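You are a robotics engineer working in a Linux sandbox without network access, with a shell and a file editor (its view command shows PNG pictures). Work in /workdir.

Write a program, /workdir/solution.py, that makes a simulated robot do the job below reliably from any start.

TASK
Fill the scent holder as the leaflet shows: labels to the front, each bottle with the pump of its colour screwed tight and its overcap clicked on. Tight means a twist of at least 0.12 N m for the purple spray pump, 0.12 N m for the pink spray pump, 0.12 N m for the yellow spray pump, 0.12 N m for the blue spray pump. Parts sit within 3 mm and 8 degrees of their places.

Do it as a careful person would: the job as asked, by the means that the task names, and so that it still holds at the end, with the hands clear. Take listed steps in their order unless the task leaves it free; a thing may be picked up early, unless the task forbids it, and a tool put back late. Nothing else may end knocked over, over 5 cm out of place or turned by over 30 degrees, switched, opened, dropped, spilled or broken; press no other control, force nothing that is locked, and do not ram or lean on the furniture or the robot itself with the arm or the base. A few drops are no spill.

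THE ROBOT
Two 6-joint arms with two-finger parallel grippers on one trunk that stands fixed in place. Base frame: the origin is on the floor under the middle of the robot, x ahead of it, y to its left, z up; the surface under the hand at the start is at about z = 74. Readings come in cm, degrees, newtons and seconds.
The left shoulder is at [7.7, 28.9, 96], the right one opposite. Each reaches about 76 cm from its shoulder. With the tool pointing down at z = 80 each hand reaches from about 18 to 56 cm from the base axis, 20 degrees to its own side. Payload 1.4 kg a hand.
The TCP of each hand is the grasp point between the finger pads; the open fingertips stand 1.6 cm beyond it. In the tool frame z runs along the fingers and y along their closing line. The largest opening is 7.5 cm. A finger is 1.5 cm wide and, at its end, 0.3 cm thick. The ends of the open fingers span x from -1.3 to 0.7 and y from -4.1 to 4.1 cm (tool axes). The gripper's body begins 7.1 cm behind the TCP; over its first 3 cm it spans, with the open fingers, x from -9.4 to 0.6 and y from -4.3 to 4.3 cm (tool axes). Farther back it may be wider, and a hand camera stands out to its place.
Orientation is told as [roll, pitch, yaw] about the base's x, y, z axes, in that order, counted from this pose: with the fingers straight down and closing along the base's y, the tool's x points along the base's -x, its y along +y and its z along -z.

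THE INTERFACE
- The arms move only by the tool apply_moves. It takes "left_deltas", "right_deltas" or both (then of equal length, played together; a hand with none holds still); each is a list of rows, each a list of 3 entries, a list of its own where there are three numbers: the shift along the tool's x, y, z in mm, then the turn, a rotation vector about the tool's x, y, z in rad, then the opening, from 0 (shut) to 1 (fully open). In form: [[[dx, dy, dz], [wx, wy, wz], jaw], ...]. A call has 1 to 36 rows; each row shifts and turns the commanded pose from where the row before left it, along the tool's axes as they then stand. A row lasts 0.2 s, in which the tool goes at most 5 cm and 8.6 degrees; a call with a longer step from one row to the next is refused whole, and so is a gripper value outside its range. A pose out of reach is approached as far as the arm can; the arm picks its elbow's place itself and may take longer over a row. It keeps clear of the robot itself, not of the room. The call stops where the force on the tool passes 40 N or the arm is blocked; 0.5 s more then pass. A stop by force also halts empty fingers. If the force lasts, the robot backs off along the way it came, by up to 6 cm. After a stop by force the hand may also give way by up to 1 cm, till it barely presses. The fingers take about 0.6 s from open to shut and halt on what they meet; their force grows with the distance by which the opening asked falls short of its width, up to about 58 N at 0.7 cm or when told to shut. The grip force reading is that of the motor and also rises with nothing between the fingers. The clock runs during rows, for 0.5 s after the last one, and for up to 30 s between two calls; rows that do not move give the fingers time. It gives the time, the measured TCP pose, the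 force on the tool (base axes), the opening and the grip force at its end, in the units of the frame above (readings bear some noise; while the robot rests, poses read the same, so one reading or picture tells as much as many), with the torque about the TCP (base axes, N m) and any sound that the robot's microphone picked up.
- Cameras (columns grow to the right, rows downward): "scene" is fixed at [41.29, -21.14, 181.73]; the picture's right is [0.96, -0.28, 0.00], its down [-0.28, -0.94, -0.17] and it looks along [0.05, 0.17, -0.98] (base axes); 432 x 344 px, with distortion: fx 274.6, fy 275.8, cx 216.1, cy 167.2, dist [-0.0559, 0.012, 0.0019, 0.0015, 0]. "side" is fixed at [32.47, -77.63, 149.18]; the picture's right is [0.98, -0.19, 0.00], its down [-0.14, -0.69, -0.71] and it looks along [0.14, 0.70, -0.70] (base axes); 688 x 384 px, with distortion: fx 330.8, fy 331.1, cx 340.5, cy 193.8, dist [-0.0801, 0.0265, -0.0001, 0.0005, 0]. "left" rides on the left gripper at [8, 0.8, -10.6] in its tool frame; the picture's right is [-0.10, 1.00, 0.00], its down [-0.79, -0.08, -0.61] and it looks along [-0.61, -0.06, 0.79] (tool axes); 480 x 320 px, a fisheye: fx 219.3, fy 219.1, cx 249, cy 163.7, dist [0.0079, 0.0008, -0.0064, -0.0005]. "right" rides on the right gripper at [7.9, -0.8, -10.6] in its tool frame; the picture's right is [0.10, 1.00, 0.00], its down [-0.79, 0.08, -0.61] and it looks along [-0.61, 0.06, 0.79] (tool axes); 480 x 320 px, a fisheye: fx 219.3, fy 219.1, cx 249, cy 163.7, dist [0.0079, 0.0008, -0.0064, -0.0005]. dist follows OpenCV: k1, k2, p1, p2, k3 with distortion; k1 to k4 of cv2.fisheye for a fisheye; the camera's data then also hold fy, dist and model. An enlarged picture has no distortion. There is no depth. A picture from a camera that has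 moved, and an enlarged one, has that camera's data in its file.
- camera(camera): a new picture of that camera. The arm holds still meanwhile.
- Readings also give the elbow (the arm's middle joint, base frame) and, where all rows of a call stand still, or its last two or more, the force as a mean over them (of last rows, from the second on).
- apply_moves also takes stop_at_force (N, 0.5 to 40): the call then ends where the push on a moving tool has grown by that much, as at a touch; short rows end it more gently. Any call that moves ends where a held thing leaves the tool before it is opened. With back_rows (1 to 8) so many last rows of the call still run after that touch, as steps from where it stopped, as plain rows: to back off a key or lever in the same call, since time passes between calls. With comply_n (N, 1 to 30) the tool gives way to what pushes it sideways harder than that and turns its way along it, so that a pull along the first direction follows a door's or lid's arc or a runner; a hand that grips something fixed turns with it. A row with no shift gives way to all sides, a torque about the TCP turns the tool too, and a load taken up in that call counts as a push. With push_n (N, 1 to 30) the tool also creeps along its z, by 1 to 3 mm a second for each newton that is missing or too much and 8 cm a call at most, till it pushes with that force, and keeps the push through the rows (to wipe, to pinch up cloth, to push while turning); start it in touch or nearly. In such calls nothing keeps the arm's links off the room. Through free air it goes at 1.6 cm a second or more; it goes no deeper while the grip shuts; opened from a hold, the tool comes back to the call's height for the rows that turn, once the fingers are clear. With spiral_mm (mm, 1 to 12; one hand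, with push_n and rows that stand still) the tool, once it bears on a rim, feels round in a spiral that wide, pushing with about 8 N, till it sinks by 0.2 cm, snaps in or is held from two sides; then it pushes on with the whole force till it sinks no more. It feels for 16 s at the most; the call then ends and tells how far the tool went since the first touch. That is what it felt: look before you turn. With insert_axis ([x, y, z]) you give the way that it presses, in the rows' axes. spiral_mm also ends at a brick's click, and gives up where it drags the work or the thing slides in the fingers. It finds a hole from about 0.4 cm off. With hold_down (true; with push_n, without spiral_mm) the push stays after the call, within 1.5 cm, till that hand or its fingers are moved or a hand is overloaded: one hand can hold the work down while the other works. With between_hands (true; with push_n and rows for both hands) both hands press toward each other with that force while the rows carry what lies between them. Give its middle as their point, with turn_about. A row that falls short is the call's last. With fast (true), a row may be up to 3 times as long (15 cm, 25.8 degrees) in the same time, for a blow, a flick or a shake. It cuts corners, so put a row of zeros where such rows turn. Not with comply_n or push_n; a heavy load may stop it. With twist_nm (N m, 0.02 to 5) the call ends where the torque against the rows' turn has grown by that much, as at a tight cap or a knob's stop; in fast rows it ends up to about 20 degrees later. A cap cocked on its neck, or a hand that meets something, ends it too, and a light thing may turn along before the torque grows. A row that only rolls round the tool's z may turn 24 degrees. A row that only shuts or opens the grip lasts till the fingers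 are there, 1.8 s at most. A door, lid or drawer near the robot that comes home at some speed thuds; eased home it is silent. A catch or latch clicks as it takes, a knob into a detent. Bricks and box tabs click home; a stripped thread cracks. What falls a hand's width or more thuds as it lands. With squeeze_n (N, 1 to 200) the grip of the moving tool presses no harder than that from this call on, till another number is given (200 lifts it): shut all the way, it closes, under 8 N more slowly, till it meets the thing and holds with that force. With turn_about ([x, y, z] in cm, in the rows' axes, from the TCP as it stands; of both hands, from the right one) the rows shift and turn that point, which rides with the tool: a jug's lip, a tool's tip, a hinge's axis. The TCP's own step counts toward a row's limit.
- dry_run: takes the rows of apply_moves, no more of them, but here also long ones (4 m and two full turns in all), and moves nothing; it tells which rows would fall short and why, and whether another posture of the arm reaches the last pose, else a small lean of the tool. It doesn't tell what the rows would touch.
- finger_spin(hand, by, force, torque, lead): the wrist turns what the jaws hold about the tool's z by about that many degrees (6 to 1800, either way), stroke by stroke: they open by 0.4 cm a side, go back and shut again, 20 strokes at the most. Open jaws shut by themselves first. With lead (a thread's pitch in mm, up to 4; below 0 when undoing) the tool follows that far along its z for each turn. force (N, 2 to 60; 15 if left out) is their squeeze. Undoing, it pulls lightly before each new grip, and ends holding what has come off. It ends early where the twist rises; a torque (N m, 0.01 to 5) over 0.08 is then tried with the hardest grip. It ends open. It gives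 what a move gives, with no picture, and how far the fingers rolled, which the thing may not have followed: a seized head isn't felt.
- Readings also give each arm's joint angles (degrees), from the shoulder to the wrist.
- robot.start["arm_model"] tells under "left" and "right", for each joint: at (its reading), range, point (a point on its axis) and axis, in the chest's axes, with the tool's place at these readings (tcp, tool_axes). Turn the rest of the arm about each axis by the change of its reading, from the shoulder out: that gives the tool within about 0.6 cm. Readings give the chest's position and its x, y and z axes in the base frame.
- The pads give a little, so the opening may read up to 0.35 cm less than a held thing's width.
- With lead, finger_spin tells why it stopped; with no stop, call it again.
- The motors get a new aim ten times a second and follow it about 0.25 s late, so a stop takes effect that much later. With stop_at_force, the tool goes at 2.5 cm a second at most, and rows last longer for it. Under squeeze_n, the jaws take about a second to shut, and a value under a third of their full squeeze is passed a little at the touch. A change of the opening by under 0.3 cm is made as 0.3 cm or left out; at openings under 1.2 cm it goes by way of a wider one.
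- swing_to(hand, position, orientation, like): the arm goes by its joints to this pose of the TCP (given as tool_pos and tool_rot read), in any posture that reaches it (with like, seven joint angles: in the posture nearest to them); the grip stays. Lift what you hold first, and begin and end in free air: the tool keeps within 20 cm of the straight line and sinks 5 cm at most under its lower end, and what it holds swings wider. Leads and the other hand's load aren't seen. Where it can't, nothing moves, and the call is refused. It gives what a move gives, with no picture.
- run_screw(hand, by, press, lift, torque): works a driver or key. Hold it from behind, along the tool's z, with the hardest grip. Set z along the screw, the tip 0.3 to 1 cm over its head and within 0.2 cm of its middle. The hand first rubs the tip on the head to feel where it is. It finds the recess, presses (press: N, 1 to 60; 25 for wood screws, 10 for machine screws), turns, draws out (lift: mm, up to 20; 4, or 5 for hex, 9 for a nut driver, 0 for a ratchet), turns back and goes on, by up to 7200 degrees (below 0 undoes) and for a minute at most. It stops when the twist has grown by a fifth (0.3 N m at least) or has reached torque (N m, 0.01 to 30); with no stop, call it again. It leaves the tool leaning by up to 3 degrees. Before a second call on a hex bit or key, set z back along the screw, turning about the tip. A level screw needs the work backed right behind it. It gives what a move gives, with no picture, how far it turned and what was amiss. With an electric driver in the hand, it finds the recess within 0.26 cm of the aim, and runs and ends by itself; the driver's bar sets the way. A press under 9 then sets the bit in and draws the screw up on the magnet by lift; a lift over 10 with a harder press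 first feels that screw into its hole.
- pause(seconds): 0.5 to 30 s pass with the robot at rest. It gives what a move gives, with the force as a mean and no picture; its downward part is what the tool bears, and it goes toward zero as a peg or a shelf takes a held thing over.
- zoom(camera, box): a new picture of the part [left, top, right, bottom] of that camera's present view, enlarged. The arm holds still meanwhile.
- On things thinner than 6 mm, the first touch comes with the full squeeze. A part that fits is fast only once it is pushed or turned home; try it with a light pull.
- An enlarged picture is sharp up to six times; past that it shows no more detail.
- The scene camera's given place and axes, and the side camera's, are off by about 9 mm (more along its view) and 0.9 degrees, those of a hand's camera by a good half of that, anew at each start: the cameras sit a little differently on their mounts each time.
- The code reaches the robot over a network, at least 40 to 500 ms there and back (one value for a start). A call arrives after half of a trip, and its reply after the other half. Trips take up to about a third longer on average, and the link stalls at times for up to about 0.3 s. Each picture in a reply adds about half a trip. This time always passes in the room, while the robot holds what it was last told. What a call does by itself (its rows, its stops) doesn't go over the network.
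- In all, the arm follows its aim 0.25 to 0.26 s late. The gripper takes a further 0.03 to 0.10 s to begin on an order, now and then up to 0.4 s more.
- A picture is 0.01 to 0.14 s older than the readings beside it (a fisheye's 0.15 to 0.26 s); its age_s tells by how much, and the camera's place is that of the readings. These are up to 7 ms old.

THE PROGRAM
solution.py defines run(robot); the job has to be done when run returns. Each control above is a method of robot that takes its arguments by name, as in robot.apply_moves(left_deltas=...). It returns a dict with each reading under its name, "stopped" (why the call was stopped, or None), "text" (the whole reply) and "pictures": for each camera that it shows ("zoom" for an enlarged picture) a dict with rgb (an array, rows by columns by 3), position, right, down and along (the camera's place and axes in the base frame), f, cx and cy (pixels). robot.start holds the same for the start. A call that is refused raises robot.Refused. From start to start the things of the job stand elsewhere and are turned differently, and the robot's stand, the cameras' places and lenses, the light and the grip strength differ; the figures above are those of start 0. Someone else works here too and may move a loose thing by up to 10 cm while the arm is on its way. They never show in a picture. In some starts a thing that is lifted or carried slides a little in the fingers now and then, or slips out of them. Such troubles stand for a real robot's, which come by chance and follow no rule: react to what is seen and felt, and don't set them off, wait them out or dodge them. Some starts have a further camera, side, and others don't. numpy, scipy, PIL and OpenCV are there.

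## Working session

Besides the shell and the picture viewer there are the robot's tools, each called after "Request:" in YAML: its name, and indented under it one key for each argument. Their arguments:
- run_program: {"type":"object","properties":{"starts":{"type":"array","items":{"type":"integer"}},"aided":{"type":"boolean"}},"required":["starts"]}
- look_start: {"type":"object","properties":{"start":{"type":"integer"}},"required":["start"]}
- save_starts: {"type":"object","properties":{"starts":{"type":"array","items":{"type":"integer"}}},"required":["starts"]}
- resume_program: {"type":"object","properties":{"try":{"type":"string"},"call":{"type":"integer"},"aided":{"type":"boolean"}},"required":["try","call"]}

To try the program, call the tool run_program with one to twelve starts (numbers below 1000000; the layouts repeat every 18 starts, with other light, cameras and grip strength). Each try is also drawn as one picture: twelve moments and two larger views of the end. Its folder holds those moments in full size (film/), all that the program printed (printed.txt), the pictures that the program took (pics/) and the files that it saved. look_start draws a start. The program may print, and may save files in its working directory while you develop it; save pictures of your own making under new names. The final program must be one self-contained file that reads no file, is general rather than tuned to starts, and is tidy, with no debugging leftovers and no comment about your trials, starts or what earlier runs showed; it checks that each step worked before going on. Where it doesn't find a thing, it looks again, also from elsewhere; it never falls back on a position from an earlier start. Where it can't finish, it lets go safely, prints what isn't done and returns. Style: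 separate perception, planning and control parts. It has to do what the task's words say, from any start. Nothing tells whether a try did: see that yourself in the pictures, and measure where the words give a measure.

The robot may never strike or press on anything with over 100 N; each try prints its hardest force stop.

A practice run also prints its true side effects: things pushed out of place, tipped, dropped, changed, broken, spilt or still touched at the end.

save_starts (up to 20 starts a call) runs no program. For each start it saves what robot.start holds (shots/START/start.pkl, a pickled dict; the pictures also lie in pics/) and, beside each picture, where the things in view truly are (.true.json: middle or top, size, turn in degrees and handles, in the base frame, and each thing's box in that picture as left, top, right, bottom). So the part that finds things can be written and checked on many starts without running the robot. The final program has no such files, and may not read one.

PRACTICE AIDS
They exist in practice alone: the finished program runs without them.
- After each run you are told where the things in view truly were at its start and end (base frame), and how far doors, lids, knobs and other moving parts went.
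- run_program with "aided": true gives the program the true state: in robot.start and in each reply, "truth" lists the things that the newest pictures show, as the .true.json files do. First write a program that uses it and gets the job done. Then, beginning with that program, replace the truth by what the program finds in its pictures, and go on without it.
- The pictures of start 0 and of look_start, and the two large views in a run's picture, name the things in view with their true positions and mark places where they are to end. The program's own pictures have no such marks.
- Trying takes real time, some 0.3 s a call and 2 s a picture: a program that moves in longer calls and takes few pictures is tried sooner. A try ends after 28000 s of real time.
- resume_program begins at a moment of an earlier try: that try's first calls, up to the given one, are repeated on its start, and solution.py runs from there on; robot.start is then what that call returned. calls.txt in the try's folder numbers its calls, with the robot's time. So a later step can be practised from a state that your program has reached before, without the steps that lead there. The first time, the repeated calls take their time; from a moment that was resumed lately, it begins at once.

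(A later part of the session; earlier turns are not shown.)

```bash
cd /workdir/dev && cat x20.py && cat dbg.py && cat build.py
```

```text
# practice only: let things fall in transit, to exercise the recovery
_go=Job.go; DROPS={}; RNG=[None]
def _g(self,arm,goal):
    if RNG[0] is None:
        RNG[0]=np.random.default_rng(int(abs(self.cameras.robot.start['left_tool_pos'][0])*1000)+SEED)
        for kind,n in COUNTS:
            for c in RNG[0].permutation(COLOURS)[:n]: DROPS[kind,str(c)]=RNG[0].uniform(0.1,0.65)
    key=self.held and (self.held.kind,self.held.colour)
    if key in DROPS and arm is self.busy:
        f=DROPS.pop(key); way=self.planner.route(arm.hand,arm.tool,goal,self.spheres(arm),[self.held])
        arm.follow(way[:max(1,int(f*len(way)))]); say('DROP',self.held,pz(arm.tool@self.in_hand))
        arm.set_jaw(arm.width+0.8); arm.set_jaw(0); raise Setback('test drop')
    return _go(self,arm,goal)
Job.go=_g
SEED=1; COUNTS=(('bottle',0),('pump',3),('cap',4))
run=guarded(run)
import pickle, io, time, os, base64, zlib, traceback
LOGF=open('log.txt','w',buffering=1); NC=[0]; NP=[0]; RAW=[]; CLK=[0]; T0=time.time()
def say(*a):
    LOGF.write('[%d %.0fs] '%(NC[0],CLK[0])+' '.join(np.array2string(x,precision=2,suppress_small=True,max_line_width=200) if isinstance(x,np.ndarray) else ('%.2f'%x if isinstance(x,float) else str(x)) for x in a)+'\n')
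def pz(T): return 'xyz %s yaw %.1f lean %.1f'%(T[:3,3].round(2),yaw_of(T),lean_of(T))
def tz(T): return 'xyz %s head %.0f lean %.0f'%(T[:3,3].round(1),np.degrees(np.arctan2(-T[0,1],T[1,1])),180-lean_of(T))
class Spy:
    def __init__(s,r): s.r=r; s.start=r.start; s.Refused=r.Refused; s.last=None
    def __getattr__(s,n):
        f=getattr(s.r,n)
        def g(**k):
            r=f(**k); NC[0]+=1; CLK[0]=r.get('clock',CLK[0]); s.last=r
            if r.get('stopped'): say('STOP',r['stopped'])
            for l in r['text'].split('\n'):
                if any(w in l.lower() for w in ('sound','click','thud','crack','heard','short','slid','left the')): say('TEXT',l[:300])
            RAW.append((NC[0],n,k,{a:b for a,b in r.items() if a!='pictures'}))
            return r
        return g
def shot(picture,bodies=(),others=(),tag=''):
    im=np.clip(picture.rgb[...,::-1]*230,0,255).astype(np.uint8).copy()
    for b in bodies:
        for e in visible_edges(picture,b,[o for o in others if o is not b]):
            off,q=find_edge(picture,e,3)
            for x,f,s in zip(e.pixels,off,q):
                ok=s>.3 and abs(f)<1.8
                cv2.circle(im,tuple(int(round(v)) for v in x),1,(0,255,0) if ok else (0,0,255),-1)
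    if picture.joints is not None: im=im[::-1,::-1].copy()
    cv2.putText(im,'%d %s'%(NC[0],tag),(3,14),0,0.5,(0,255,255),1); NP[0]+=1
    cv2.imwrite('o%04d_%03d.jpg'%(NC[0],NP[0]),im)
DEPTH=[0]
def _wrap_fit(f,name):
    def g(picture,*a,**k):
        DEPTH[0]+=1
        try: r=f(picture,*a,**k)
        finally: DEPTH[0]-=1
        if DEPTH[0]==0:
            keep_case(name,picture,a,k,r)
            shape=a[0].shape if name=='fit' else a[0]; others=a[2 if name=='fit' else 3] if len(a)>(2 if name=='fit' else 3) else k.get('others',())
            if shape[0].paint!='dark' and picture.rgb.shape[0]<700:
                shot(picture,[Body(shape,r.pose)] if r.pose is not None else [],others,'%s %s %.2f'%(name,shape[0].paint,r.score))
            if shape[0].paint!='dark': say('   ',name,shape[0].paint,float(r.score),pz(r.pose) if r.pose is not None else None)
        return r
    return g
fit=_wrap_fit(fit,'fit'); track=_wrap_fit(track,'fit'); search=_wrap_fit(search,'search')
_ha=height_on_axis
def height_on_axis(picture,shape,base,heights,others):
    DEPTH[0]+=1; r=_ha(picture,shape,base,heights,others); DEPTH[0]-=1; say('    axis fit ',float(r[0]),float(r[1])); shot(picture,[Body(shape,base@shift(z=r[0]))],others,'axis %.2f %.2f'%r); return r
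_settle=Arm.settle
def _s(self,goal,*a,**k):
    n=NC[0]; p=a[0] if a else k.get('point',(0,0,PAD)); m=self.miss(goal,p); _settle(self,goal,*a,**k); r=np.linalg.norm(self.miss(goal,p)[:3]*[1,1,a[3] if len(a)>3 else k.get('height',1)]); say('    settle',m[:3],'->',self.miss(goal,p)[:3],float(r),'in',NC[0]-n)
Arm.settle=_s
_lu=Arm.line_up; PL=[0]
def _l(self,goal,p,*a,**k):
    n=NC[0]; m=self.miss(goal,p); r=_lu(self,goal,p,*a,**k); PL[0]+=1; say('    line_up',m[:3],'->',self.miss(goal,p)[:3],'in',NC[0]-n)
Arm.line_up=_l
def _mk(name):
    f=getattr(Arm,name)
    def g(self,goal,p,*a,**k):
        n=NC[0]; r=f(self,goal,p,*a,**k); say('   ','hoist' if len(a)>1 and a[1]==-1 else name,float(r),self.miss(goal,p)[:3],self.force,'in',NC[0]-n); return r
    setattr(Arm,name,g)
_mk('plunge'); _mk('sink')
_tw=Arm.twist.fget
Arm.twist=property(lambda self:(say('    twist %.3f head %.0f'%(_tw(self),heading_of(self.tool)),self.force),_tw(self))[1])
_sc=Job.sight_stack
Job.sight_stack=lambda self,arm,*p:(lambda r:(say('  stack',float(r[1]),pz(r[0])),r)[1])(_sc(self,arm,*p))
_fd=Job.feed
def _f(self,arm,sight,depth,*a,**k):
    n=PL[0]; r=_fd(self,arm,sight,depth,*a,**k)
    say('FED',self.held,float(depth),'tries',PL[0]-n,r); return r
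Job.feed=_f
_st=Planner.stroke
Planner.stroke=lambda self,*a:(lambda r:(say(r),r)[1])(_st(self,*a))
_pr=Arm.press
def _p(self,point,forces,done,*a):
    s=self.tool; return _pr(self,point,forces,lambda:(say('    press',self.force,self.miss(s,point)[:3],self.sounds),done())[1],*a)
Arm.press=_p
STATES=[]
_send=Arm.send
def _sd(self,aims,**k):
    r=_send(self,aims,**k); STATES.append((NC[0],self.hand,self.q,self.aim.copy(),self.aim_known,self.force,np.array(self.reading[self.hand+'_ft_torque']),self.chain.jacobian(self.q,self.chain.forward(self.q)[0][0,:3,3]))); return r
Arm.send=_sd
def _trace(cls,names):
    for n in names:
        def mk(f,n):
            def g(self,*a,**k):
                say(n,*[tz(x) if isinstance(x,np.ndarray) and x.shape==(4,4) else getattr(x,'hand',x) for x in a if not isinstance(x,(list,Picture))]); return f(self,*a,**k)
            return g
        if hasattr(cls,n): setattr(cls,n,mk(getattr(cls,n),n))
_trace(Job,'calibrate inspect pick release go seat check_seat set_down put_away insert screw cover click recover find spot withdraw let_go'.split())
_si=Setback.__init__
def _sb(self,*a):
    _si(self,*a); say('SETBACK',*a,[f.name for f in traceback.extract_stack()[:-1] if len(f.name)>3 and f.name not in ('main','<module>')][-4:])
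Setback.__init__=_sb
_fh=fit_held
def fit_held(picture,body,tool,others,leeway):
    DEPTH[0]+=1
    try: r=_fh(picture,body,tool,others,leeway)
    finally: DEPTH[0]-=1
    keep_case('held',picture,(body,tool,others,leeway),{},r); shot(picture,[Body(body.shape,r.pose)],others,'held %.2f'%r.score)
    d=to_twist(inverse(inverse(tool)@body.pose)@inverse(tool)@r.pose)
    say('    held',leeway,float(r.score),d[:3],np.degrees(d[3:]),pz(r.pose)); return r
_tf=Planner.transfer
def _t(self,thing,*a):
    r=_tf(self,thing,*a); say('PLAN',thing,pz(thing.pose),r.hand,'w%.1f h%.1f skew %d'%(r.hold.width,r.hold.height,r.skew),tz(thing.pose@r.grasp),'final' if r.final else pz(r.goal)); return r
Planner.transfer=_t
_rv=Scene.review
def _r(self,picture,things,*a,**k):
    old=[t.pose for t in things]; DEPTH[0]+=1
    try: _rv(self,picture,things,*a,**k)
    finally: DEPTH[0]-=1
    for t,o in zip(things,old):
        if t.pose is not o: say('MOVED',t,pz(o),'->',pz(t.pose)); shot(picture,[Body(t.shape,t.pose)],(),'moved')
Scene.review=_r
_sv=Scene.survey
def _v(self,picture,*a,**k):
    m=self.missing(); _sv(self,picture,*a,**k); say('SURVEY',[str(t) for t in m if t.pose is not None],'missing',[str(t) for t in self.missing()])
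Scene.survey=_v
_in=Job.install
def _i(self,thing):
    say('INSTALL',thing); _in(self,thing); say('DONE' if thing.done else 'FAILED',thing,thing.troubles[-1:]); checkpoint(self,thing.colour+thing.kind)
Job.install=_i
_rc=Job.recover
def _rr(self,thing):
    say('TROUBLE',thing,thing.troubles[-1:]); checkpoint(self,'rec'); return _rc(self,thing)
Job.recover=_rr
_pp=Job.prepare
def _ppp(self):
    _pp(self)
    for t in self.scene.things: say(t,pz(t.pose) if t.pose is not None else None)
    checkpoint(self,'cal')
Job.prepare=_ppp
class _P(pickle.Pickler):
    def persistent_id(s,o):
        if isinstance(o,Spy): return 'robot'
        if isinstance(o,type) and globals().get(o.__name__) is o and o.__module__==Job.__module__: return o.__name__
CASES=[]; NZ=[0]
_zoom=Cameras.zoom
def _z(self,name,low,high):
    p=_zoom(self,name,low,high); p.src=(NZ[0],name,self.gains[name]); NZ[0]+=1; return p
Cameras.zoom=_z
def _key(b): return b
def keep_case(name,picture,a,k,r):
    if hasattr(picture,'src'):
        b=io.BytesIO(); _P(b).dump(dict(n=NC[0],name=name,src=picture.src,focal=picture.focal,centre=picture.centre,camera=picture.camera,joints=picture.joints,a=a,k=k,r=r)); CASES.append(zlib.compress(b.getvalue()))
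def checkpoint(job,tag):
    b=io.BytesIO(); job.cameras.lenses={n:{**{k:v for k,v in d.items()},'rgb':np.zeros(d['rgb'].shape,np.uint8)} for n,d in job.cameras.lenses.items()}
    _P(b).dump(job); open('ck_%04d_%s.b64'%(NC[0],tag),'w').write(base64.b64encode(zlib.compress(b.getvalue())).decode()); say('CHECKPOINT',tag)
def restore(robot,text,n):
    class U(pickle.Unpickler):
        def persistent_load(s,p): return robot if p=='robot' else globals()[p]
    NC[0]=n; return U(io.BytesIO(zlib.decompress(base64.b64decode(text)))).load()
def guarded(main):
    def run(robot):
        try: main(Spy(robot))
        except Exception as e: say('EXC',[(f.name,f.lineno) for f in traceback.extract_tb(e.__traceback__) if len(f.name)>3],repr(e)); print(repr(e)[:150])
        say('END real %.0f s'%(time.time()-T0)); pickle.dump(RAW,open('raw.pkl','wb')); pickle.dump(STATES,open('states.pkl','wb')); pickle.dump((NZ[0],CASES),open('cases.pkl','wb'))
    return run
_nl=Thing.note_looks
def _n(self,*a):
    _nl(self,*a); say('    looks',self,self.odds,pz(self.pose))
Thing.note_looks=_n
import glob,sys,subprocess
src=''.join(open(f).read() for f in sorted(glob.glob('/workdir/dev/src/[1-9]_*.py')))
for extra in sys.argv[1:]:
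    if ':' in extra:
        r,t=extra.split(':'); f=sorted(glob.glob(f'/workdir/runs/{r}*/ck_*{t}*.b64'))[0]; n=int(f.split('ck_')[1][:4]); print(f.split('/')[-2],n)
        src+='\nCK=(%r,%d)\n'%(open(f).read(),n)
    else: src+='\n\n'+open('/workdir/dev/'+extra).read()
open('/workdir/solution.py','w').write(src)
subprocess.run('cd /workdir && python3 -c "import solution"',shell=True)
```

```bash
cd /workdir/dev && python3 build.py dbg.py x20.py && cat src/1_geometry.py
```

```text
"""Fill the scent holder: the bottles first, then their pumps, then their overcaps.

Lengths are in cm and angles in degrees, except joint angles and twists (radians).
Poses are 4 x 4 matrices in the base frame.

Parts of the file: geometry, perception, planning, control, and the job itself.
"""
import itertools
from collections import namedtuple
from contextlib import suppress
from functools import cached_property, lru_cache

import cv2
import numpy as np
from scipy.ndimage import maximum_filter1d
from scipy.optimize import least_squares
from scipy.spatial import ConvexHull
from scipy.spatial.transform import Rotation

# ======================================================================================
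# Geometry
# ======================================================================================

TABLE = 74.0
HANDS = ("left", "right")
COLOURS = ("purple", "pink", "yellow", "blue")
UP = np.array([0.0, 0.0, 1.0])
TOOL_DOWN = np.diag([-1.0, 1.0, -1.0])
FULL_OPENING = 7.5
# In the tool frame: how far along the fingers they grip, and the corner with which they press.
PAD, FINGERTIP = 0.9, np.array([0.5, 0.0, 1.6])

BOTTLE_HALF, BOTTLE_BEVEL, SHOULDER, BOTTLE_HEIGHT, NECK_RADIUS = 2.1, 0.42, 7.78, 9.8, 0.975
COLLAR_RADIUS, COLLAR_HEIGHT, PUMP_HEIGHT, TUBE_LENGTH = 1.35, 1.57, 3.97, 6.8
PUMP_SEAT, THREAD_START, THREAD_PITCH, FERRULE_HEIGHT = 8.5, 9.1, 0.3, 0.86
CAP_RADIUS, CAP_HEIGHT, CAP_SEAT = 1.235, 3.0, PUMP_SEAT + COLLAR_HEIGHT
# A pump is on its thread, and a cap over the ferrule, if no higher than this above its seat.
ENGAGED = {"pump": 0.84, "cap": 0.55}
# Up to this height above its seat, it stays on the bottle when it is let go.
CAPTIVE = {"pump": 4.0, "cap": 1.9}
# A thing this far below an edge has got past it.
PAST = 0.3
HOLDER_HALF, HOLDER_HEIGHT, POCKET_FLOOR = (3.6, 14.6), 2.95, 0.8
POCKETS, POCKET_HALF = (10.8, 3.6, -3.6, -10.8), 2.22
STAND_HALF, STAND_HEIGHT = (11.0, 2.8), 7.4
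STAND_SLOTS = (-8.4, -2.8, 2.8, 8.4)


class Setback(Exception):
    """A step did not go as planned; the scene has to be looked at again."""


class Impasse(Setback):
    """As things stand now, there is no plan for a thing."""


# A fit to a picture that shows too little may also fail in its arithmetic.
TROUBLE = (Setback, ValueError, cv2.error)


def ask(robot, control, **arguments):
    try:
        return getattr(robot, control)(**arguments)
    except robot.Refused as refusal:
        raise Setback(f"{control} was refused: {refusal}") from refusal


def pose(rotation=None, position=(0, 0, 0)):
    out = np.eye(4)
    out[:3, 3] = position
    if rotation is not None:
        out[:3, :3] = rotation
    return out


def shift(x=0.0, y=0.0, z=0.0):
    return pose(None, (x, y, z))


def inverse(T):
    return pose(T[:3, :3].T, -T[:3, :3].T @ T[:3, 3])


def apply(T, points):
    return np.asarray(points, float) @ T[:3, :3].T + T[:3, 3]


def turn(axes, *angles):
    """A pose that only turns, about the named moving axes."""
    return pose(Rotation.from_euler(axes, angles if len(axes) > 1 else angles[0],
                                    degrees=True).as_matrix())


def from_twist(x):
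    return pose(Rotation.from_rotvec(x[3:]).as_matrix(), x[:3])


def to_twist(T):
    return np.r_[T[:3, 3], Rotation.from_matrix(T[:3, :3]).as_rotvec()]


def adjoint(T):
    """Carries a twist given in the frame T over into T's parent frame."""
    rotation = T[:3, :3]
    return np.block([[rotation, np.cross(T[:3, 3], rotation.T).T], [np.zeros((3, 3)), rotation]])


def yaw_of(T):
    return np.degrees(np.arctan2(T[1, 0], T[0, 0]))


def heading_of(tool):
    return np.degrees(np.arctan2(-tool[0, 1], tool[1, 1]))


def lean_of(T):
    return np.degrees(np.arccos(np.clip(T[2, 2], -1, 1)))


def is_lying(T):
    return abs(T[2, 2]) < 0.8


def levelled(T):
    """The pose turned about its own z so that its y is level."""
    return T @ turn("Z", wrap(np.degrees(np.arctan2(T[2, 1], T[2, 0])), 180))


def wrap(angle, period=360.0):
    return (angle + period / 2) % period - period / 2


def distance(A, B):
    return np.linalg.norm(A[:3, 3] - B[:3, 3])


def standing(x, y, yaw=0.0, z=TABLE):
    return shift(x, y, z) @ turn("Z", yaw)


def tool_pose(position, heading, lean):
    """The tool with a level closing line, its fingers leaning toward `heading`."""
    return shift(*position) @ turn("ZY", heading, -lean) @ pose(TOOL_DOWN)


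class Solid:
    """A convex piece of a thing. With `facing` it is a flat mark seen from one side."""

    def __init__(self, points, paint, facing=None):
        self.points = np.asarray(points, float)
        self.paint = paint
        self.facing = None if facing is None else np.array(facing, float)
        self.middle = self.points.mean(0)
        self.radius = np.linalg.norm(self.points - self.middle, axis=1).max()

    @cached_property
    def planes(self):
        if len(self.points) <= 12:
            return np.unique(ConvexHull(self.points).equations.round(4), axis=0)
        normals = np.vstack([lathe((1, 0), steps=16), UP, -UP])
        return np.c_[normals, -(self.points @ normals.T).max(0)]

    def gap(self, points):
        """How far these points lie outside the solid, at the least."""
        return (points @ self.planes[:, :3].T + self.planes[:, 3]).max(-1)

    def entry(self, eye, points, margin=0.0):
        """How far along each sight line (1 at its point) the solid begins; inf if missed."""
        start = self.planes[:, :3] @ eye + self.planes[:, 3] - margin
        slope = (points - eye) @ self.planes[:, :3].T
        t = -start / np.where(slope == 0, 1e-12, slope)
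        near = np.where(slope < 0, t, -np.inf).max(1)
        far = np.where(slope >= 0, t, np.inf).min(1)
        return np.where((near < far) & (far > 0), near, np.inf)


def lathe(*profile, steps=32):
    a = np.arange(steps) * 2 * np.pi / steps
    return np.vstack([np.c_[r * np.cos(a), r * np.sin(a), np.full(steps, z)] for r, z in profile])


def rounded_square(half_x, half_y, radius, z):
    a = np.linspace(0, np.pi / 2, 4)
    return np.vstack([np.c_[sx * (half_x - radius + radius * np.cos(a)),
                            sy * (half_y - radius + radius * np.sin(a)), np.full(4, z)]
                      for sx in (-1, 1) for sy in (-1, 1)])


def corners(xs, ys, zs):
    return np.array(list(itertools.product(xs, ys, zs)), float)


@lru_cache(None)
def bottle_shape(colour, label=False):
    r = 0.5
    body = [rounded_square(*[BOTTLE_HALF - r + r * np.sin(a)] * 2, r * np.sin(a) + 1e-3, z)
            for a in np.linspace(0, np.pi / 2, 4)
            for z in (r - r * np.cos(a), SHOULDER - r + r * np.cos(a))]
    shape = [Solid(np.vstack(body), colour),
             Solid(lathe((NECK_RADIUS, SHOULDER), (NECK_RADIUS, BOTTLE_HEIGHT)), colour),
             Solid(lathe((0.68, BOTTLE_HEIGHT)), "hole", UP)]
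    if label:
        shape.append(Solid(corners((-1.605, 1.605), [-BOTTLE_HALF - 0.02], (2.98, 6.8)), "white",
                           (0, -1, 0)))
    return tuple(shape)


@lru_cache(None)
def pump_shape(colour, tube=False):
    shape = [Solid(lathe((COLLAR_RADIUS, 0), (COLLAR_RADIUS, COLLAR_HEIGHT - 0.1),
                         (COLLAR_RADIUS - 0.1, COLLAR_HEIGHT)), colour),
             Solid(lathe((0.92, COLLAR_HEIGHT), (0.92, 2.33), steps=16), None),
             Solid(lathe((0.7, 2.78), (0.7, PUMP_HEIGHT - 0.08), (0.62, PUMP_HEIGHT)), "any")]
    if tube:
        shape += [Solid(lathe((0.55, 0), (0.55, -0.6), (0.3, -1.5), steps=16), None),
                  Solid(lathe((0.2, 0), (0.2, -TUBE_LENGTH), steps=16), "any")]
    return tuple(shape)


@lru_cache(None)
def cap_shape(colour):
    top = (CAP_RADIUS - 0.105, CAP_HEIGHT)
    return (Solid(lathe((CAP_RADIUS, 0), (CAP_RADIUS, CAP_HEIGHT - 0.1), top), colour),
            Solid(lathe(top), "any", UP), Solid(lathe((CAP_RADIUS - 0.25, 0)), "hole", -UP))


@lru_cache(None)
def holder_shape(plates=()):
    shape = [Solid(np.vstack([rounded_square(*np.subtract(HOLDER_HALF, inset), 0.42, z)
                              for inset, z in ((0.07, 0), (0, 0.15), (0, HOLDER_HEIGHT))]), "wood")]
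    opening = corners(*[(-POCKET_HALF, POCKET_HALF)] * 2, [HOLDER_HEIGHT])
    shape += [Solid(opening + [0, y, 0], "hole", UP) for y in POCKETS]
    shape += [Solid(corners([-HOLDER_HALF[0]], (y - 2.9, y + 2.9), (0.475, 2.48)), colour,
                    (-1, 0, 0)) for y, colour in zip(POCKETS, plates)]
    return tuple(shape)


@lru_cache(None)
def stand_shape():
    return (Solid(np.vstack([rounded_square(*STAND_HALF, 0.25, z) for z in (0, STAND_HEIGHT)]),
                  "wood"),)


@lru_cache(None)
def leaflet_shape():
    board = np.vstack([corners([0], (-21, 21), [0]), corners([14.8], (-21, 21), [26.4])])
    return (Solid(np.vstack([board, board + [0.3, 0, 0]]), "print"),
            Solid(np.vstack([board + [0.5, 0, 0], corners([19.3], (-21, 21), [0])]), None))


def lying(radius, length, dip=0):
    """On its side, with its upper end `dip` degrees lower than the other."""
    lift = radius * np.cos(np.radians(dip)) + length / 2 * np.sin(np.radians(dip))
    return shift(z=lift) @ turn("Y", 90 + dip) @ shift(z=-length / 2)


# The turns that leave a thing's outline as it is, but move its label or its open end.
LOOKALIKES = {"bottle": np.array([turn("Z", yaw) for yaw in range(0, 360, 90)]),
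              "cap": np.array([np.eye(4), shift(z=CAP_HEIGHT) @ turn("Y", 180)])}
# The ways in which each kind may rest on a level top, with the yaws that look different.
RESTS = {"bottle": [(np.eye(4), range(0, 90, 18)), (lying(BOTTLE_HALF, SHOULDER), range(0, 360, 15))],
         "pump": [(lying(COLLAR_RADIUS, COLLAR_HEIGHT, dip), range(0, 360, 15)) for dip in (15, 0)],
         "cap": [*((T, [0]) for T in LOOKALIKES["cap"]),
                 (lying(CAP_RADIUS, CAP_HEIGHT), range(0, 360, 20))]}


def raised(shape, height):
    return tuple(Solid(solid.points + height * UP, solid.paint, solid.facing) for solid in shape)


def squeezed(shape, direction, ratio):
    """The shape as it gives way between the fingers."""
    squeeze = np.eye(3) - (1 - ratio) * np.outer(direction, direction)
    return tuple(Solid(solid.points @ squeeze, solid.paint, solid.facing) for solid in shape)


# Sections of one finger in the tool frame: z, x from and to, y from and to beyond the pad.
FINGER = ((1.6, -0.57, 0.6, 0.01, 0.31), (-0.55, -2.3, 0.6, 0.03, 0.62),
          (-4.0, -5.6, 0.6, 0.29, 1.97), (-5.6, -8.0, 0.6, 0.3, 2.7))


@lru_cache(64)
def finger_shape(opening, sections=len(FINGER)):
    shape = []
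    for side in (1, -1):
        cuts = [corners((x0, x1), side * (opening / 2 + np.array([y0, y1])), [z])
                for z, x0, x1, y0, y1 in FINGER[:sections]]
        shape += [Solid(np.vstack(pair), "dark") for pair in zip(cuts, cuts[1:])]
    return tuple(shape)


class Chain:
    """The joints of one arm as the motors read them."""

    MOVING = [0, 1, 3, 4, 5, 6]

    def __init__(self, start, hand):
        model = start["arm_model"][hand]
        chest = pose(np.array(start["chest axes"]).T, start["chest position"])
        self.at = np.radians(np.array(model["at"])[self.MOVING])
        self.limits = np.radians(np.array(model["range"])[self.MOVING]).T
        axes = np.array(model["axis"])[self.MOVING] @ chest[:3, :3].T
        self.axes = axes / np.linalg.norm(axes, axis=1, keepdims=True)
        self.points = apply(chest, np.array(model["point"])[self.MOVING])
        tool = chest @ pose(np.array(model["tool_axes"]).T, model["tcp"])
        self.tool = pose(Rotation.from_matrix(tool[:3, :3]).as_matrix(), tool[:3, 3])
        along = (self.points[4] - self.points[5]) @ self.axes[5]
        self.wrist = self.points[5] + along * self.axes[5]
        self.upper, self.fore = self.in_plane(np.diff(self.points[1:4], axis=0))
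        self.links = np.linalg.norm([self.upper, self.fore], axis=1)
        self.straight = self.at[2] - self.angle(2, self.upper, self.fore)

    def in_plane(self, vectors):
        return vectors - np.multiply.outer(vectors @ self.axes[1], self.axes[1])

    def spare_reach(self, q):
        """How much farther the arm could stretch from each row of joint angles."""
        return self.links.sum() * (1 - np.cos((q[:, 2] - self.straight) / 2))

    def spin(self, joint, angles):
        return Rotation.from_rotvec(np.outer(angles, self.axes[joint])).as_matrix()

    def forward(self, q):
        """Tool poses, joint points and joint axes for rows of joint angles."""
        q = np.atleast_2d(q)
        frame = np.tile(np.eye(4), (len(q), 1, 1))
        points, axes = [], []
        for j, point in enumerate(self.points):
            points.append(frame[:, :3, :3] @ point + frame[:, :3, 3])
            axes.append(frame[:, :3, :3] @ self.axes[j])
            step = np.tile(np.eye(4), (len(q), 1, 1))
            step[:, :3, :3] = self.spin(j, q[:, j] - self.at[j])
            step[:, :3, 3] = point - step[:, :3, :3] @ point
            frame = frame @ step
        return frame @ self.tool, np.stack(points, 1), np.stack(axes, 1)

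    def jacobian(self, q, point):
        """Speed of `point` (cm) and of the tool's turning for each joint."""
        _, points, axes = self.forward(q)
        return np.vstack([np.cross(axes[0], point - points[0]).T, axes[0].T])

    def angle(self, joint, start, end):
        axis = self.axes[joint]
        return np.arctan2(np.cross(start, end) @ axis,
                          (start * end).sum(-1) - (start @ axis) * (end @ axis))

    def inverse(self, poses):
        """Joint angles with the elbow up for rows of poses; nan where out of reach."""
        poses = np.reshape(poses, (-1, 4, 4))
        p, across = self.points, self.axes[1]
        motion = poses @ inverse(self.tool)
        wrist = motion[:, :3, :3] @ self.wrist + motion[:, :3, 3]
        base = self.angle(0, self.wrist - p[0], wrist - p[0])
        undo = self.spin(0, -base)
        wrist = p[0] + np.einsum("nij,nj->ni", undo, wrist - p[0])
        rest = undo @ motion[:, :3, :3]
        roll_axis = rest @ self.axes[5]
        sense = np.sign(np.cross(self.axes[4], self.axes[5]) @ across)
        swing = sense * (np.arcsin(np.clip(roll_axis @ across, -1, 1))
                         - np.arcsin(self.axes[5] @ across))
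        pitch = self.angle(1, self.spin(4, swing) @ self.axes[5], roll_axis)
        rest = self.spin(4, -swing) @ self.spin(1, -pitch) @ rest
        roll = self.angle(5, across, rest @ across)
        goal = self.in_plane(wrist - self.spin(1, pitch) @ (self.wrist - p[3]) - p[1])
        cosine = ((goal ** 2).sum(1) - self.links @ self.links) / (2 * self.links.prod())
        elbow = np.arccos(np.clip(cosine, -1, 1)) + self.straight - self.at[2]
        shoulder = self.angle(1, self.upper + self.spin(2, elbow) @ self.fore, goal)
        q = self.at + np.c_[base, shoulder, elbow, pitch - shoulder - elbow, swing, roll]
        middle = self.limits.mean(0)
        q = middle + wrap(q - middle, 2 * np.pi)
        q[np.abs(cosine) > 1] = np.nan
        return q


class ArmModel:
    """Where hand and camera truly are: the chain, with joint offsets, sag and camera mount."""

    SPREAD = np.r_[np.radians([1, 1.5, 1.5, 3, 3, 3]), np.radians([0.8, 0.8, 0.8]), [0.4] * 3,
                   [0.5] * 3, np.radians([0.5] * 3)]

    def __init__(self, start, hand):
        self.chain = Chain(start, hand)
        self.errors = np.zeros(len(self.SPREAD))
        self.given_mount = inverse(read_pose(start, hand)) @ camera_pose(start["pictures"][hand])

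    def true_joints(self, q):
        tool, points, _ = self.chain.forward(q)
        lever = np.linalg.norm(tool[:, None, :2, 3] - points[:, 1:4, :2], axis=2)
        true = np.atleast_2d(q) + self.errors[:6]
        true[:, 1:4] += self.errors[6:9] * (lever - [45, 28, 12]) / 25
        return true

    def tools(self, q):
        return shift(*self.errors[9:12]) @ self.chain.forward(self.true_joints(q))[0]

    def tool(self, q):
        return self.tools(q)[0]

    @property
    def mount(self):
        return self.given_mount @ from_twist(self.errors[12:])

    def joints(self, poses):
        """Motor angles that truly bring the tool to these poses; nan where out of reach."""
        true = self.chain.inverse(shift(*-self.errors[9:12]) @ poses)
        q = np.nan_to_num(true)
        for _ in range(3):
            q = q - (self.true_joints(q) - np.nan_to_num(true))
        return np.where(np.isnan(true), np.nan, q)


def read_pose(reading, hand):
    rotation = Rotation.from_euler("xyz", reading[hand + "_tool_rot"], degrees=True).as_matrix()
    return pose(rotation @ TOOL_DOWN, reading[hand + "_tool_pos"])


def camera_pose(data):
    axes = np.array([data["right"], data["down"], data["along"]], float).T
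    return pose(Rotation.from_matrix(axes).as_matrix(), data["position"])
```

Request:
run_program:
  starts: [36,39,40,44,47,53]

```text
start 36: the program ran to its end; ended at 3310 s after 1752 calls; force stops 0; side effects: none; picture: runs/041_start36/film.png
truly, at the start (base frame, cm): purple scent bottle middle [50.6, 32.9, 78.9], turned -104.0 degrees; pink scent bottle middle [60.2, 10.0, 78.9], turned 167.0 degrees; yellow scent bottle middle [38.8, 13.2, 78.9], turned 13.0 degrees; blue scent bottle middle [51.0, 22.4, 78.9], turned -112.0 degrees; purple spray pump middle [54.6, -47.0, 80.0], turned -98.0 degrees; purple overcap middle [53.9, -28.9, 75.5], turned -115.0 degrees; pink spray pump middle [56.2, -35.9, 80.0], turned -98.0 degrees; pink overcap middle [40.7, -48.0, 75.5], turned 159.0 degrees; yellow spray pump middle [53.8, -52.5, 80.0], turned -98.0 degrees; yellow overcap middle [58.9, -21.9, 75.5], turned 32.0 degrees; blue spray pump middle [55.4, -41.4, 80.0], turned -98.0 degrees; blue overcap middle [35.3, -35.9, 75.5], turned -120.0 degrees; pump stand middle [55.0, -44.2, 77.7], turned -98.0 degrees
truly, at the end (base frame, cm): purple scent bottle middle [48.0, 4.8, 79.7], turned -93.0 degrees; pink scent bottle middle [48.0, -2.4, 79.7], turned -93.0 degrees; yellow scent bottle middle [48.0, -9.6, 79.7], turned -93.0 degrees; blue scent bottle middle [48.0, -16.8, 79.7], turned -92.0 degrees; purple spray pump middle [48.0, 4.8, 81.9], turned -163.0 degrees; purple overcap middle [48.0, 4.8, 86.4], turned -96.0 degrees; pink spray pump middle [48.0, -2.4, 81.9], turned 76.0 degrees; pink overcap middle [48.0, -2.4, 86.4], turned 163.0 degrees; yellow spray pump middle [48.0, -9.6, 81.9], turned -70.0 degrees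; yellow overcap middle [58.8, -16.7, 75.3], turned 102.0 degrees; blue spray pump middle [48.0, -16.8, 81.9], turned -69.0 degrees; blue overcap middle [48.0, -16.8, 86.4], turned -147.0 degrees; pump stand middle [55.0, -44.2, 77.7], turned -98.0 degrees
Not done: the yellow cap (no hand can bring the yellow cap to its place).

start 39: the program ran to its end; ended at 4281 s after 1900 calls; force stops 0; side effects: none; picture: runs/041_start39/film.png
truly, at the start (base frame, cm): purple scent bottle middle [58.0, 32.4, 78.9], turned -32.0 degrees; pink scent bottle middle [44.6, 19.3, 78.9], turned -133.0 degrees; yellow scent bottle middle [35.4, 15.0, 78.9], turned -148.0 degrees; blue scent bottle middle [60.6, 21.0, 78.9], turned -12.0 degrees; purple spray pump middle [56.5, -42.1, 80.0], turned -85.0 degrees; purple overcap middle [38.5, -36.3, 75.5], turned -83.0 degrees; pink spray pump middle [55.6, -30.9, 80.0], turned -85.0 degrees; pink overcap middle [37.6, -42.7, 75.5], turned -94.0 degrees; yellow spray pump middle [57.0, -47.6, 80.0], turned -85.0 degrees; yellow overcap middle [38.4, -16.0, 75.5], turned 101.0 degrees; blue spray pump middle [56.1, -36.5, 80.0], turned -85.0 degrees; blue overcap middle [42.9, -34.5, 75.5], turned -8.0 degrees; pump stand middle [56.3, -39.3, 77.7], turned -85.0 degrees
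truly, at the end (base frame, cm): purple scent bottle middle [48.0, 4.8, 79.7], turned -93.0 degrees; pink scent bottle middle [48.0, -2.4, 79.7], turned -92.0 degrees; yellow scent bottle middle [48.0, -9.6, 79.7], turned -93.0 degrees; blue scent bottle middle [48.0, -16.8, 79.7], turned -93.0 degrees; purple spray pump middle [48.0, 4.8, 81.9], turned 12.0 degrees; purple overcap middle [48.0, 4.8, 86.4], turned -79.0 degrees; pink spray pump middle [48.0, -2.4, 81.9], turned 40.0 degrees; pink overcap middle [48.0, -2.4, 86.4], turned -72.0 degrees; yellow spray pump middle [48.0, -9.6, 81.9], turned -63.0 degrees; yellow overcap middle [48.0, -9.6, 86.4], turned 51.0 degrees; blue spray pump middle [48.0, -16.8, 81.9], turned 58.0 degrees; blue overcap middle [48.0, -16.8, 86.4], turned -35.0 degrees; pump stand middle [56.3, -39.3, 77.7], turned -85.0 degrees
The holder is filled.

start 40: the program ran to its end; ended at 3176 s after 1629 calls; force stops 0; side effects: none; picture: runs/041_start40/film.png
truly, at the start (base frame, cm): purple scent bottle middle [61.7, 31.0, 78.9], turned -95.0 degrees; pink scent bottle middle [38.5, 21.3, 78.9], turned -119.0 degrees; yellow scent bottle middle [43.0, 29.0, 78.9], turned -120.0 degrees; blue scent bottle middle [49.6, 20.9, 78.9], turned -133.0 degrees; purple spray pump middle [55.6, -37.8, 80.0], turned -78.0 degrees; purple overcap middle [38.8, -33.7, 75.5], turned -99.0 degrees; pink spray pump middle [53.3, -26.8, 80.0], turned -78.0 degrees; pink overcap middle [32.9, -44.6, 75.5], turned -79.0 degrees; yellow spray pump middle [56.7, -43.3, 80.0], turned -78.0 degrees; yellow overcap middle [37.9, -26.7, 75.5], turned -127.0 degrees; blue spray pump middle [54.4, -32.3, 80.0], turned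 -78.0 degrees; blue overcap middle [32.8, -32.9, 75.5], turned 121.0 degrees; pump stand middle [55.0, -35.1, 77.7], turned -78.0 degrees
truly, at the end (base frame, cm): purple scent bottle middle [48.0, 9.8, 79.7], turned -93.0 degrees; pink scent bottle middle [48.0, 2.6, 79.7], turned -92.0 degrees; yellow scent bottle middle [48.1, -4.7, 79.7], turned -90.0 degrees; blue scent bottle middle [48.0, -11.8, 79.7], turned -91.0 degrees; purple spray pump middle [48.0, 9.8, 81.9], turned 91.0 degrees; purple overcap middle [48.0, 9.8, 86.4], turned -160.0 degrees; pink spray pump middle [48.0, 2.6, 81.9], turned 25.0 degrees; pink overcap middle [48.0, 2.6, 86.4], turned -82.0 degrees; yellow spray pump middle [74.5, -24.4, 75.3], turned -76.0 degrees; yellow overcap middle [37.9, -26.7, 75.5], turned -127.0 degrees; blue spray pump middle [48.0, -11.8, 81.9], turned 38.0 degrees; blue overcap middle [48.0, -11.8, 86.4], turned -37.0 degrees; pump stand middle [55.0, -35.1, 77.7], turned -78.0 degrees
Not done: the yellow pump (no hand can bring the yellow pump to its place).
Not done: the yellow cap.

start 44: the program ran to its end; ended at 3968 s after 2137 calls; force stops 0; side effects: none; picture: runs/041_start44/film.png
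truly, at the start (base frame, cm): purple scent bottle middle [70.0, 25.6, 78.9], turned -102.0 degrees; pink scent bottle middle [50.8, 30.3, 78.9], turned 113.0 degrees; yellow scent bottle middle [33.6, 27.3, 78.9], turned -45.0 degrees; blue scent bottle middle [60.5, 16.3, 78.9], turned 102.0 degrees; purple spray pump middle [54.2, -33.7, 80.0], turned -104.0 degrees; purple overcap middle [37.0, -23.3, 75.5], turned -125.0 degrees; pink spray pump middle [56.9, -22.9, 80.0], turned -104.0 degrees; pink overcap middle [33.5, -32.5, 75.5], turned -102.0 degrees; yellow spray pump middle [52.8, -39.2, 80.0], turned -104.0 degrees; yellow overcap middle [42.2, -6.7, 75.5], turned -52.0 degrees; blue spray pump middle [55.5, -28.3, 80.0], turned -104.0 degrees; blue overcap middle [39.4, -31.1, 75.5], turned -5.0 degrees; pump stand middle [54.8, -31.0, 77.7], turned -104.0 degrees
truly, at the end (base frame, cm): purple scent bottle middle [48.0, 14.8, 79.7], turned -92.0 degrees; pink scent bottle middle [48.0, 7.6, 79.7], turned -93.0 degrees; yellow scent bottle middle [48.0, 0.4, 79.7], turned -93.0 degrees; blue scent bottle middle [48.0, -6.8, 79.7], turned -92.0 degrees; purple spray pump middle [48.0, 14.8, 81.9], turned 43.0 degrees; purple overcap middle [48.0, 14.8, 86.4], turned -52.0 degrees; pink spray pump middle [48.0, 7.6, 81.9], turned -127.0 degrees; pink overcap middle [48.0, 7.6, 86.4], turned 162.0 degrees; yellow spray pump middle [48.0, 0.4, 81.9], turned -178.0 degrees; yellow overcap middle [48.3, -3.3, 78.5], turned -129.0 degrees; blue spray pump middle [48.0, -6.8, 81.9], turned -85.0 degrees; blue overcap middle [48.0, -6.8, 86.4], turned 18.0 degrees; pump stand middle [54.8, -31.0, 77.7], turned -104.0 degrees
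Not done: the yellow cap (no hand can bring the yellow cap to its place).

start 47: the program ran to its end; ended at 2636 s after 1244 calls; force stops 1, the hardest at 40 N; side effects: scent pink pump is still touched; picture: runs/041_start47/film.png
truly, at the start (base frame, cm): purple scent bottle middle [57.5, 30.6, 78.9], turned -103.0 degrees; pink scent bottle middle [58.5, 9.6, 78.9], turned -101.0 degrees; yellow scent bottle middle [42.6, 24.9, 78.9], turned -42.0 degrees; blue scent bottle middle [52.4, 17.1, 78.9], turned -83.0 degrees; purple spray pump middle [55.6, -43.2, 80.0], turned -107.0 degrees; purple overcap middle [32.8, -26.3, 75.5], turned -98.0 degrees; pink spray pump middle [58.8, -32.5, 80.0], turned -107.0 degrees; pink overcap middle [31.4, -43.1, 75.5], turned -109.0 degrees; yellow spray pump middle [54.0, -48.6, 80.0], turned -107.0 degrees; yellow overcap middle [45.2, -34.9, 75.5], turned -76.0 degrees; blue spray pump middle [57.2, -37.9, 80.0], turned -107.0 degrees; blue overcap middle [38.8, -37.0, 75.5], turned 61.0 degrees; pump stand middle [56.4, -40.5, 77.7], turned -107.0 degrees
truly, at the end (base frame, cm): purple scent bottle middle [48.0, 4.8, 79.7], turned -93.0 degrees; pink scent bottle middle [48.1, -2.4, 79.7], turned -90.0 degrees; yellow scent bottle middle [48.0, -9.6, 79.7], turned -90.0 degrees; blue scent bottle middle [48.0, -16.8, 79.7], turned -93.0 degrees; purple spray pump middle [48.0, 4.8, 81.9], turned 75.0 degrees; purple overcap middle [32.8, -26.3, 75.5], turned -98.0 degrees; pink spray pump middle [62.9, -26.8, 77.1], turned 50.0 degrees; pink overcap middle [31.4, -43.1, 75.5], turned -109.0 degrees; yellow spray pump middle [48.0, -9.6, 81.9], turned -90.0 degrees; yellow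 overcap middle [43.0, -25.8, 75.5], turned -78.0 degrees; blue spray pump middle [48.0, -16.8, 81.9], turned -164.0 degrees; blue overcap middle [36.3, -35.9, 75.5], turned 55.0 degrees; pump stand middle [56.4, -40.5, 77.7], turned -107.0 degrees; leaflet middle [76.7, -7.8, 87.3], turned -83.0 degrees
Not done: the purple cap.
Not done: the pink pump (the right hand finds no free way).
Not done: the pink cap.
Not done: the yellow cap.
Not done: the blue cap.

start 53: the program ran to its end; ended at 4247 s after 2294 calls; force stops 0; side effects: none; picture: runs/041_start53/film.png
truly, at the start (base frame, cm): purple scent bottle middle [58.3, 25.6, 78.9], turned -98.0 degrees; pink scent bottle middle [34.6, 15.0, 78.9], turned -109.0 degrees; yellow scent bottle middle [40.2, 25.8, 78.9], turned -33.0 degrees; blue scent bottle middle [46.1, 11.5, 78.9], turned -103.0 degrees; purple spray pump middle [56.0, -45.9, 80.0], turned -92.0 degrees; purple overcap middle [39.4, -31.7, 75.5], turned -93.0 degrees; pink spray pump middle [56.4, -34.7, 80.0], turned -92.0 degrees; pink overcap middle [40.4, -42.1, 75.5], turned 76.0 degrees; yellow spray pump middle [55.8, -51.5, 80.0], turned -92.0 degrees; yellow overcap middle [49.8, -37.3, 75.5], turned -93.0 degrees; blue spray pump middle [56.2, -40.3, 80.0], turned -92.0 degrees; blue overcap middle [32.0, -39.9, 75.5], turned -84.0 degrees; pump stand middle [56.1, -43.1, 77.7], turned -92.0 degrees
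truly, at the end (base frame, cm): purple scent bottle middle [48.0, -0.2, 79.7], turned -93.0 degrees; pink scent bottle middle [48.0, -7.4, 79.7], turned -93.0 degrees; yellow scent bottle middle [48.0, -14.6, 79.7], turned -91.0 degrees; blue scent bottle middle [48.0, -21.8, 79.7], turned -93.0 degrees; purple spray pump middle [48.0, -0.2, 81.9], turned 15.0 degrees; purple overcap middle [48.0, -0.2, 86.4], turned 6.0 degrees; pink spray pump middle [48.0, -7.4, 81.9], turned -158.0 degrees; pink overcap middle [26.4, 10.1, 75.3], turned 84.0 degrees; yellow spray pump middle [48.0, -14.6, 81.9], turned -19.0 degrees; yellow overcap middle [48.0, -14.6, 86.4], turned -75.0 degrees; blue spray pump middle [48.0, -21.8, 81.9], turned 45.0 degrees; blue overcap middle [48.0, -21.8, 86.4], turned 19.0 degrees
Not done: the pink cap (the right arm fell short of a pose).
```

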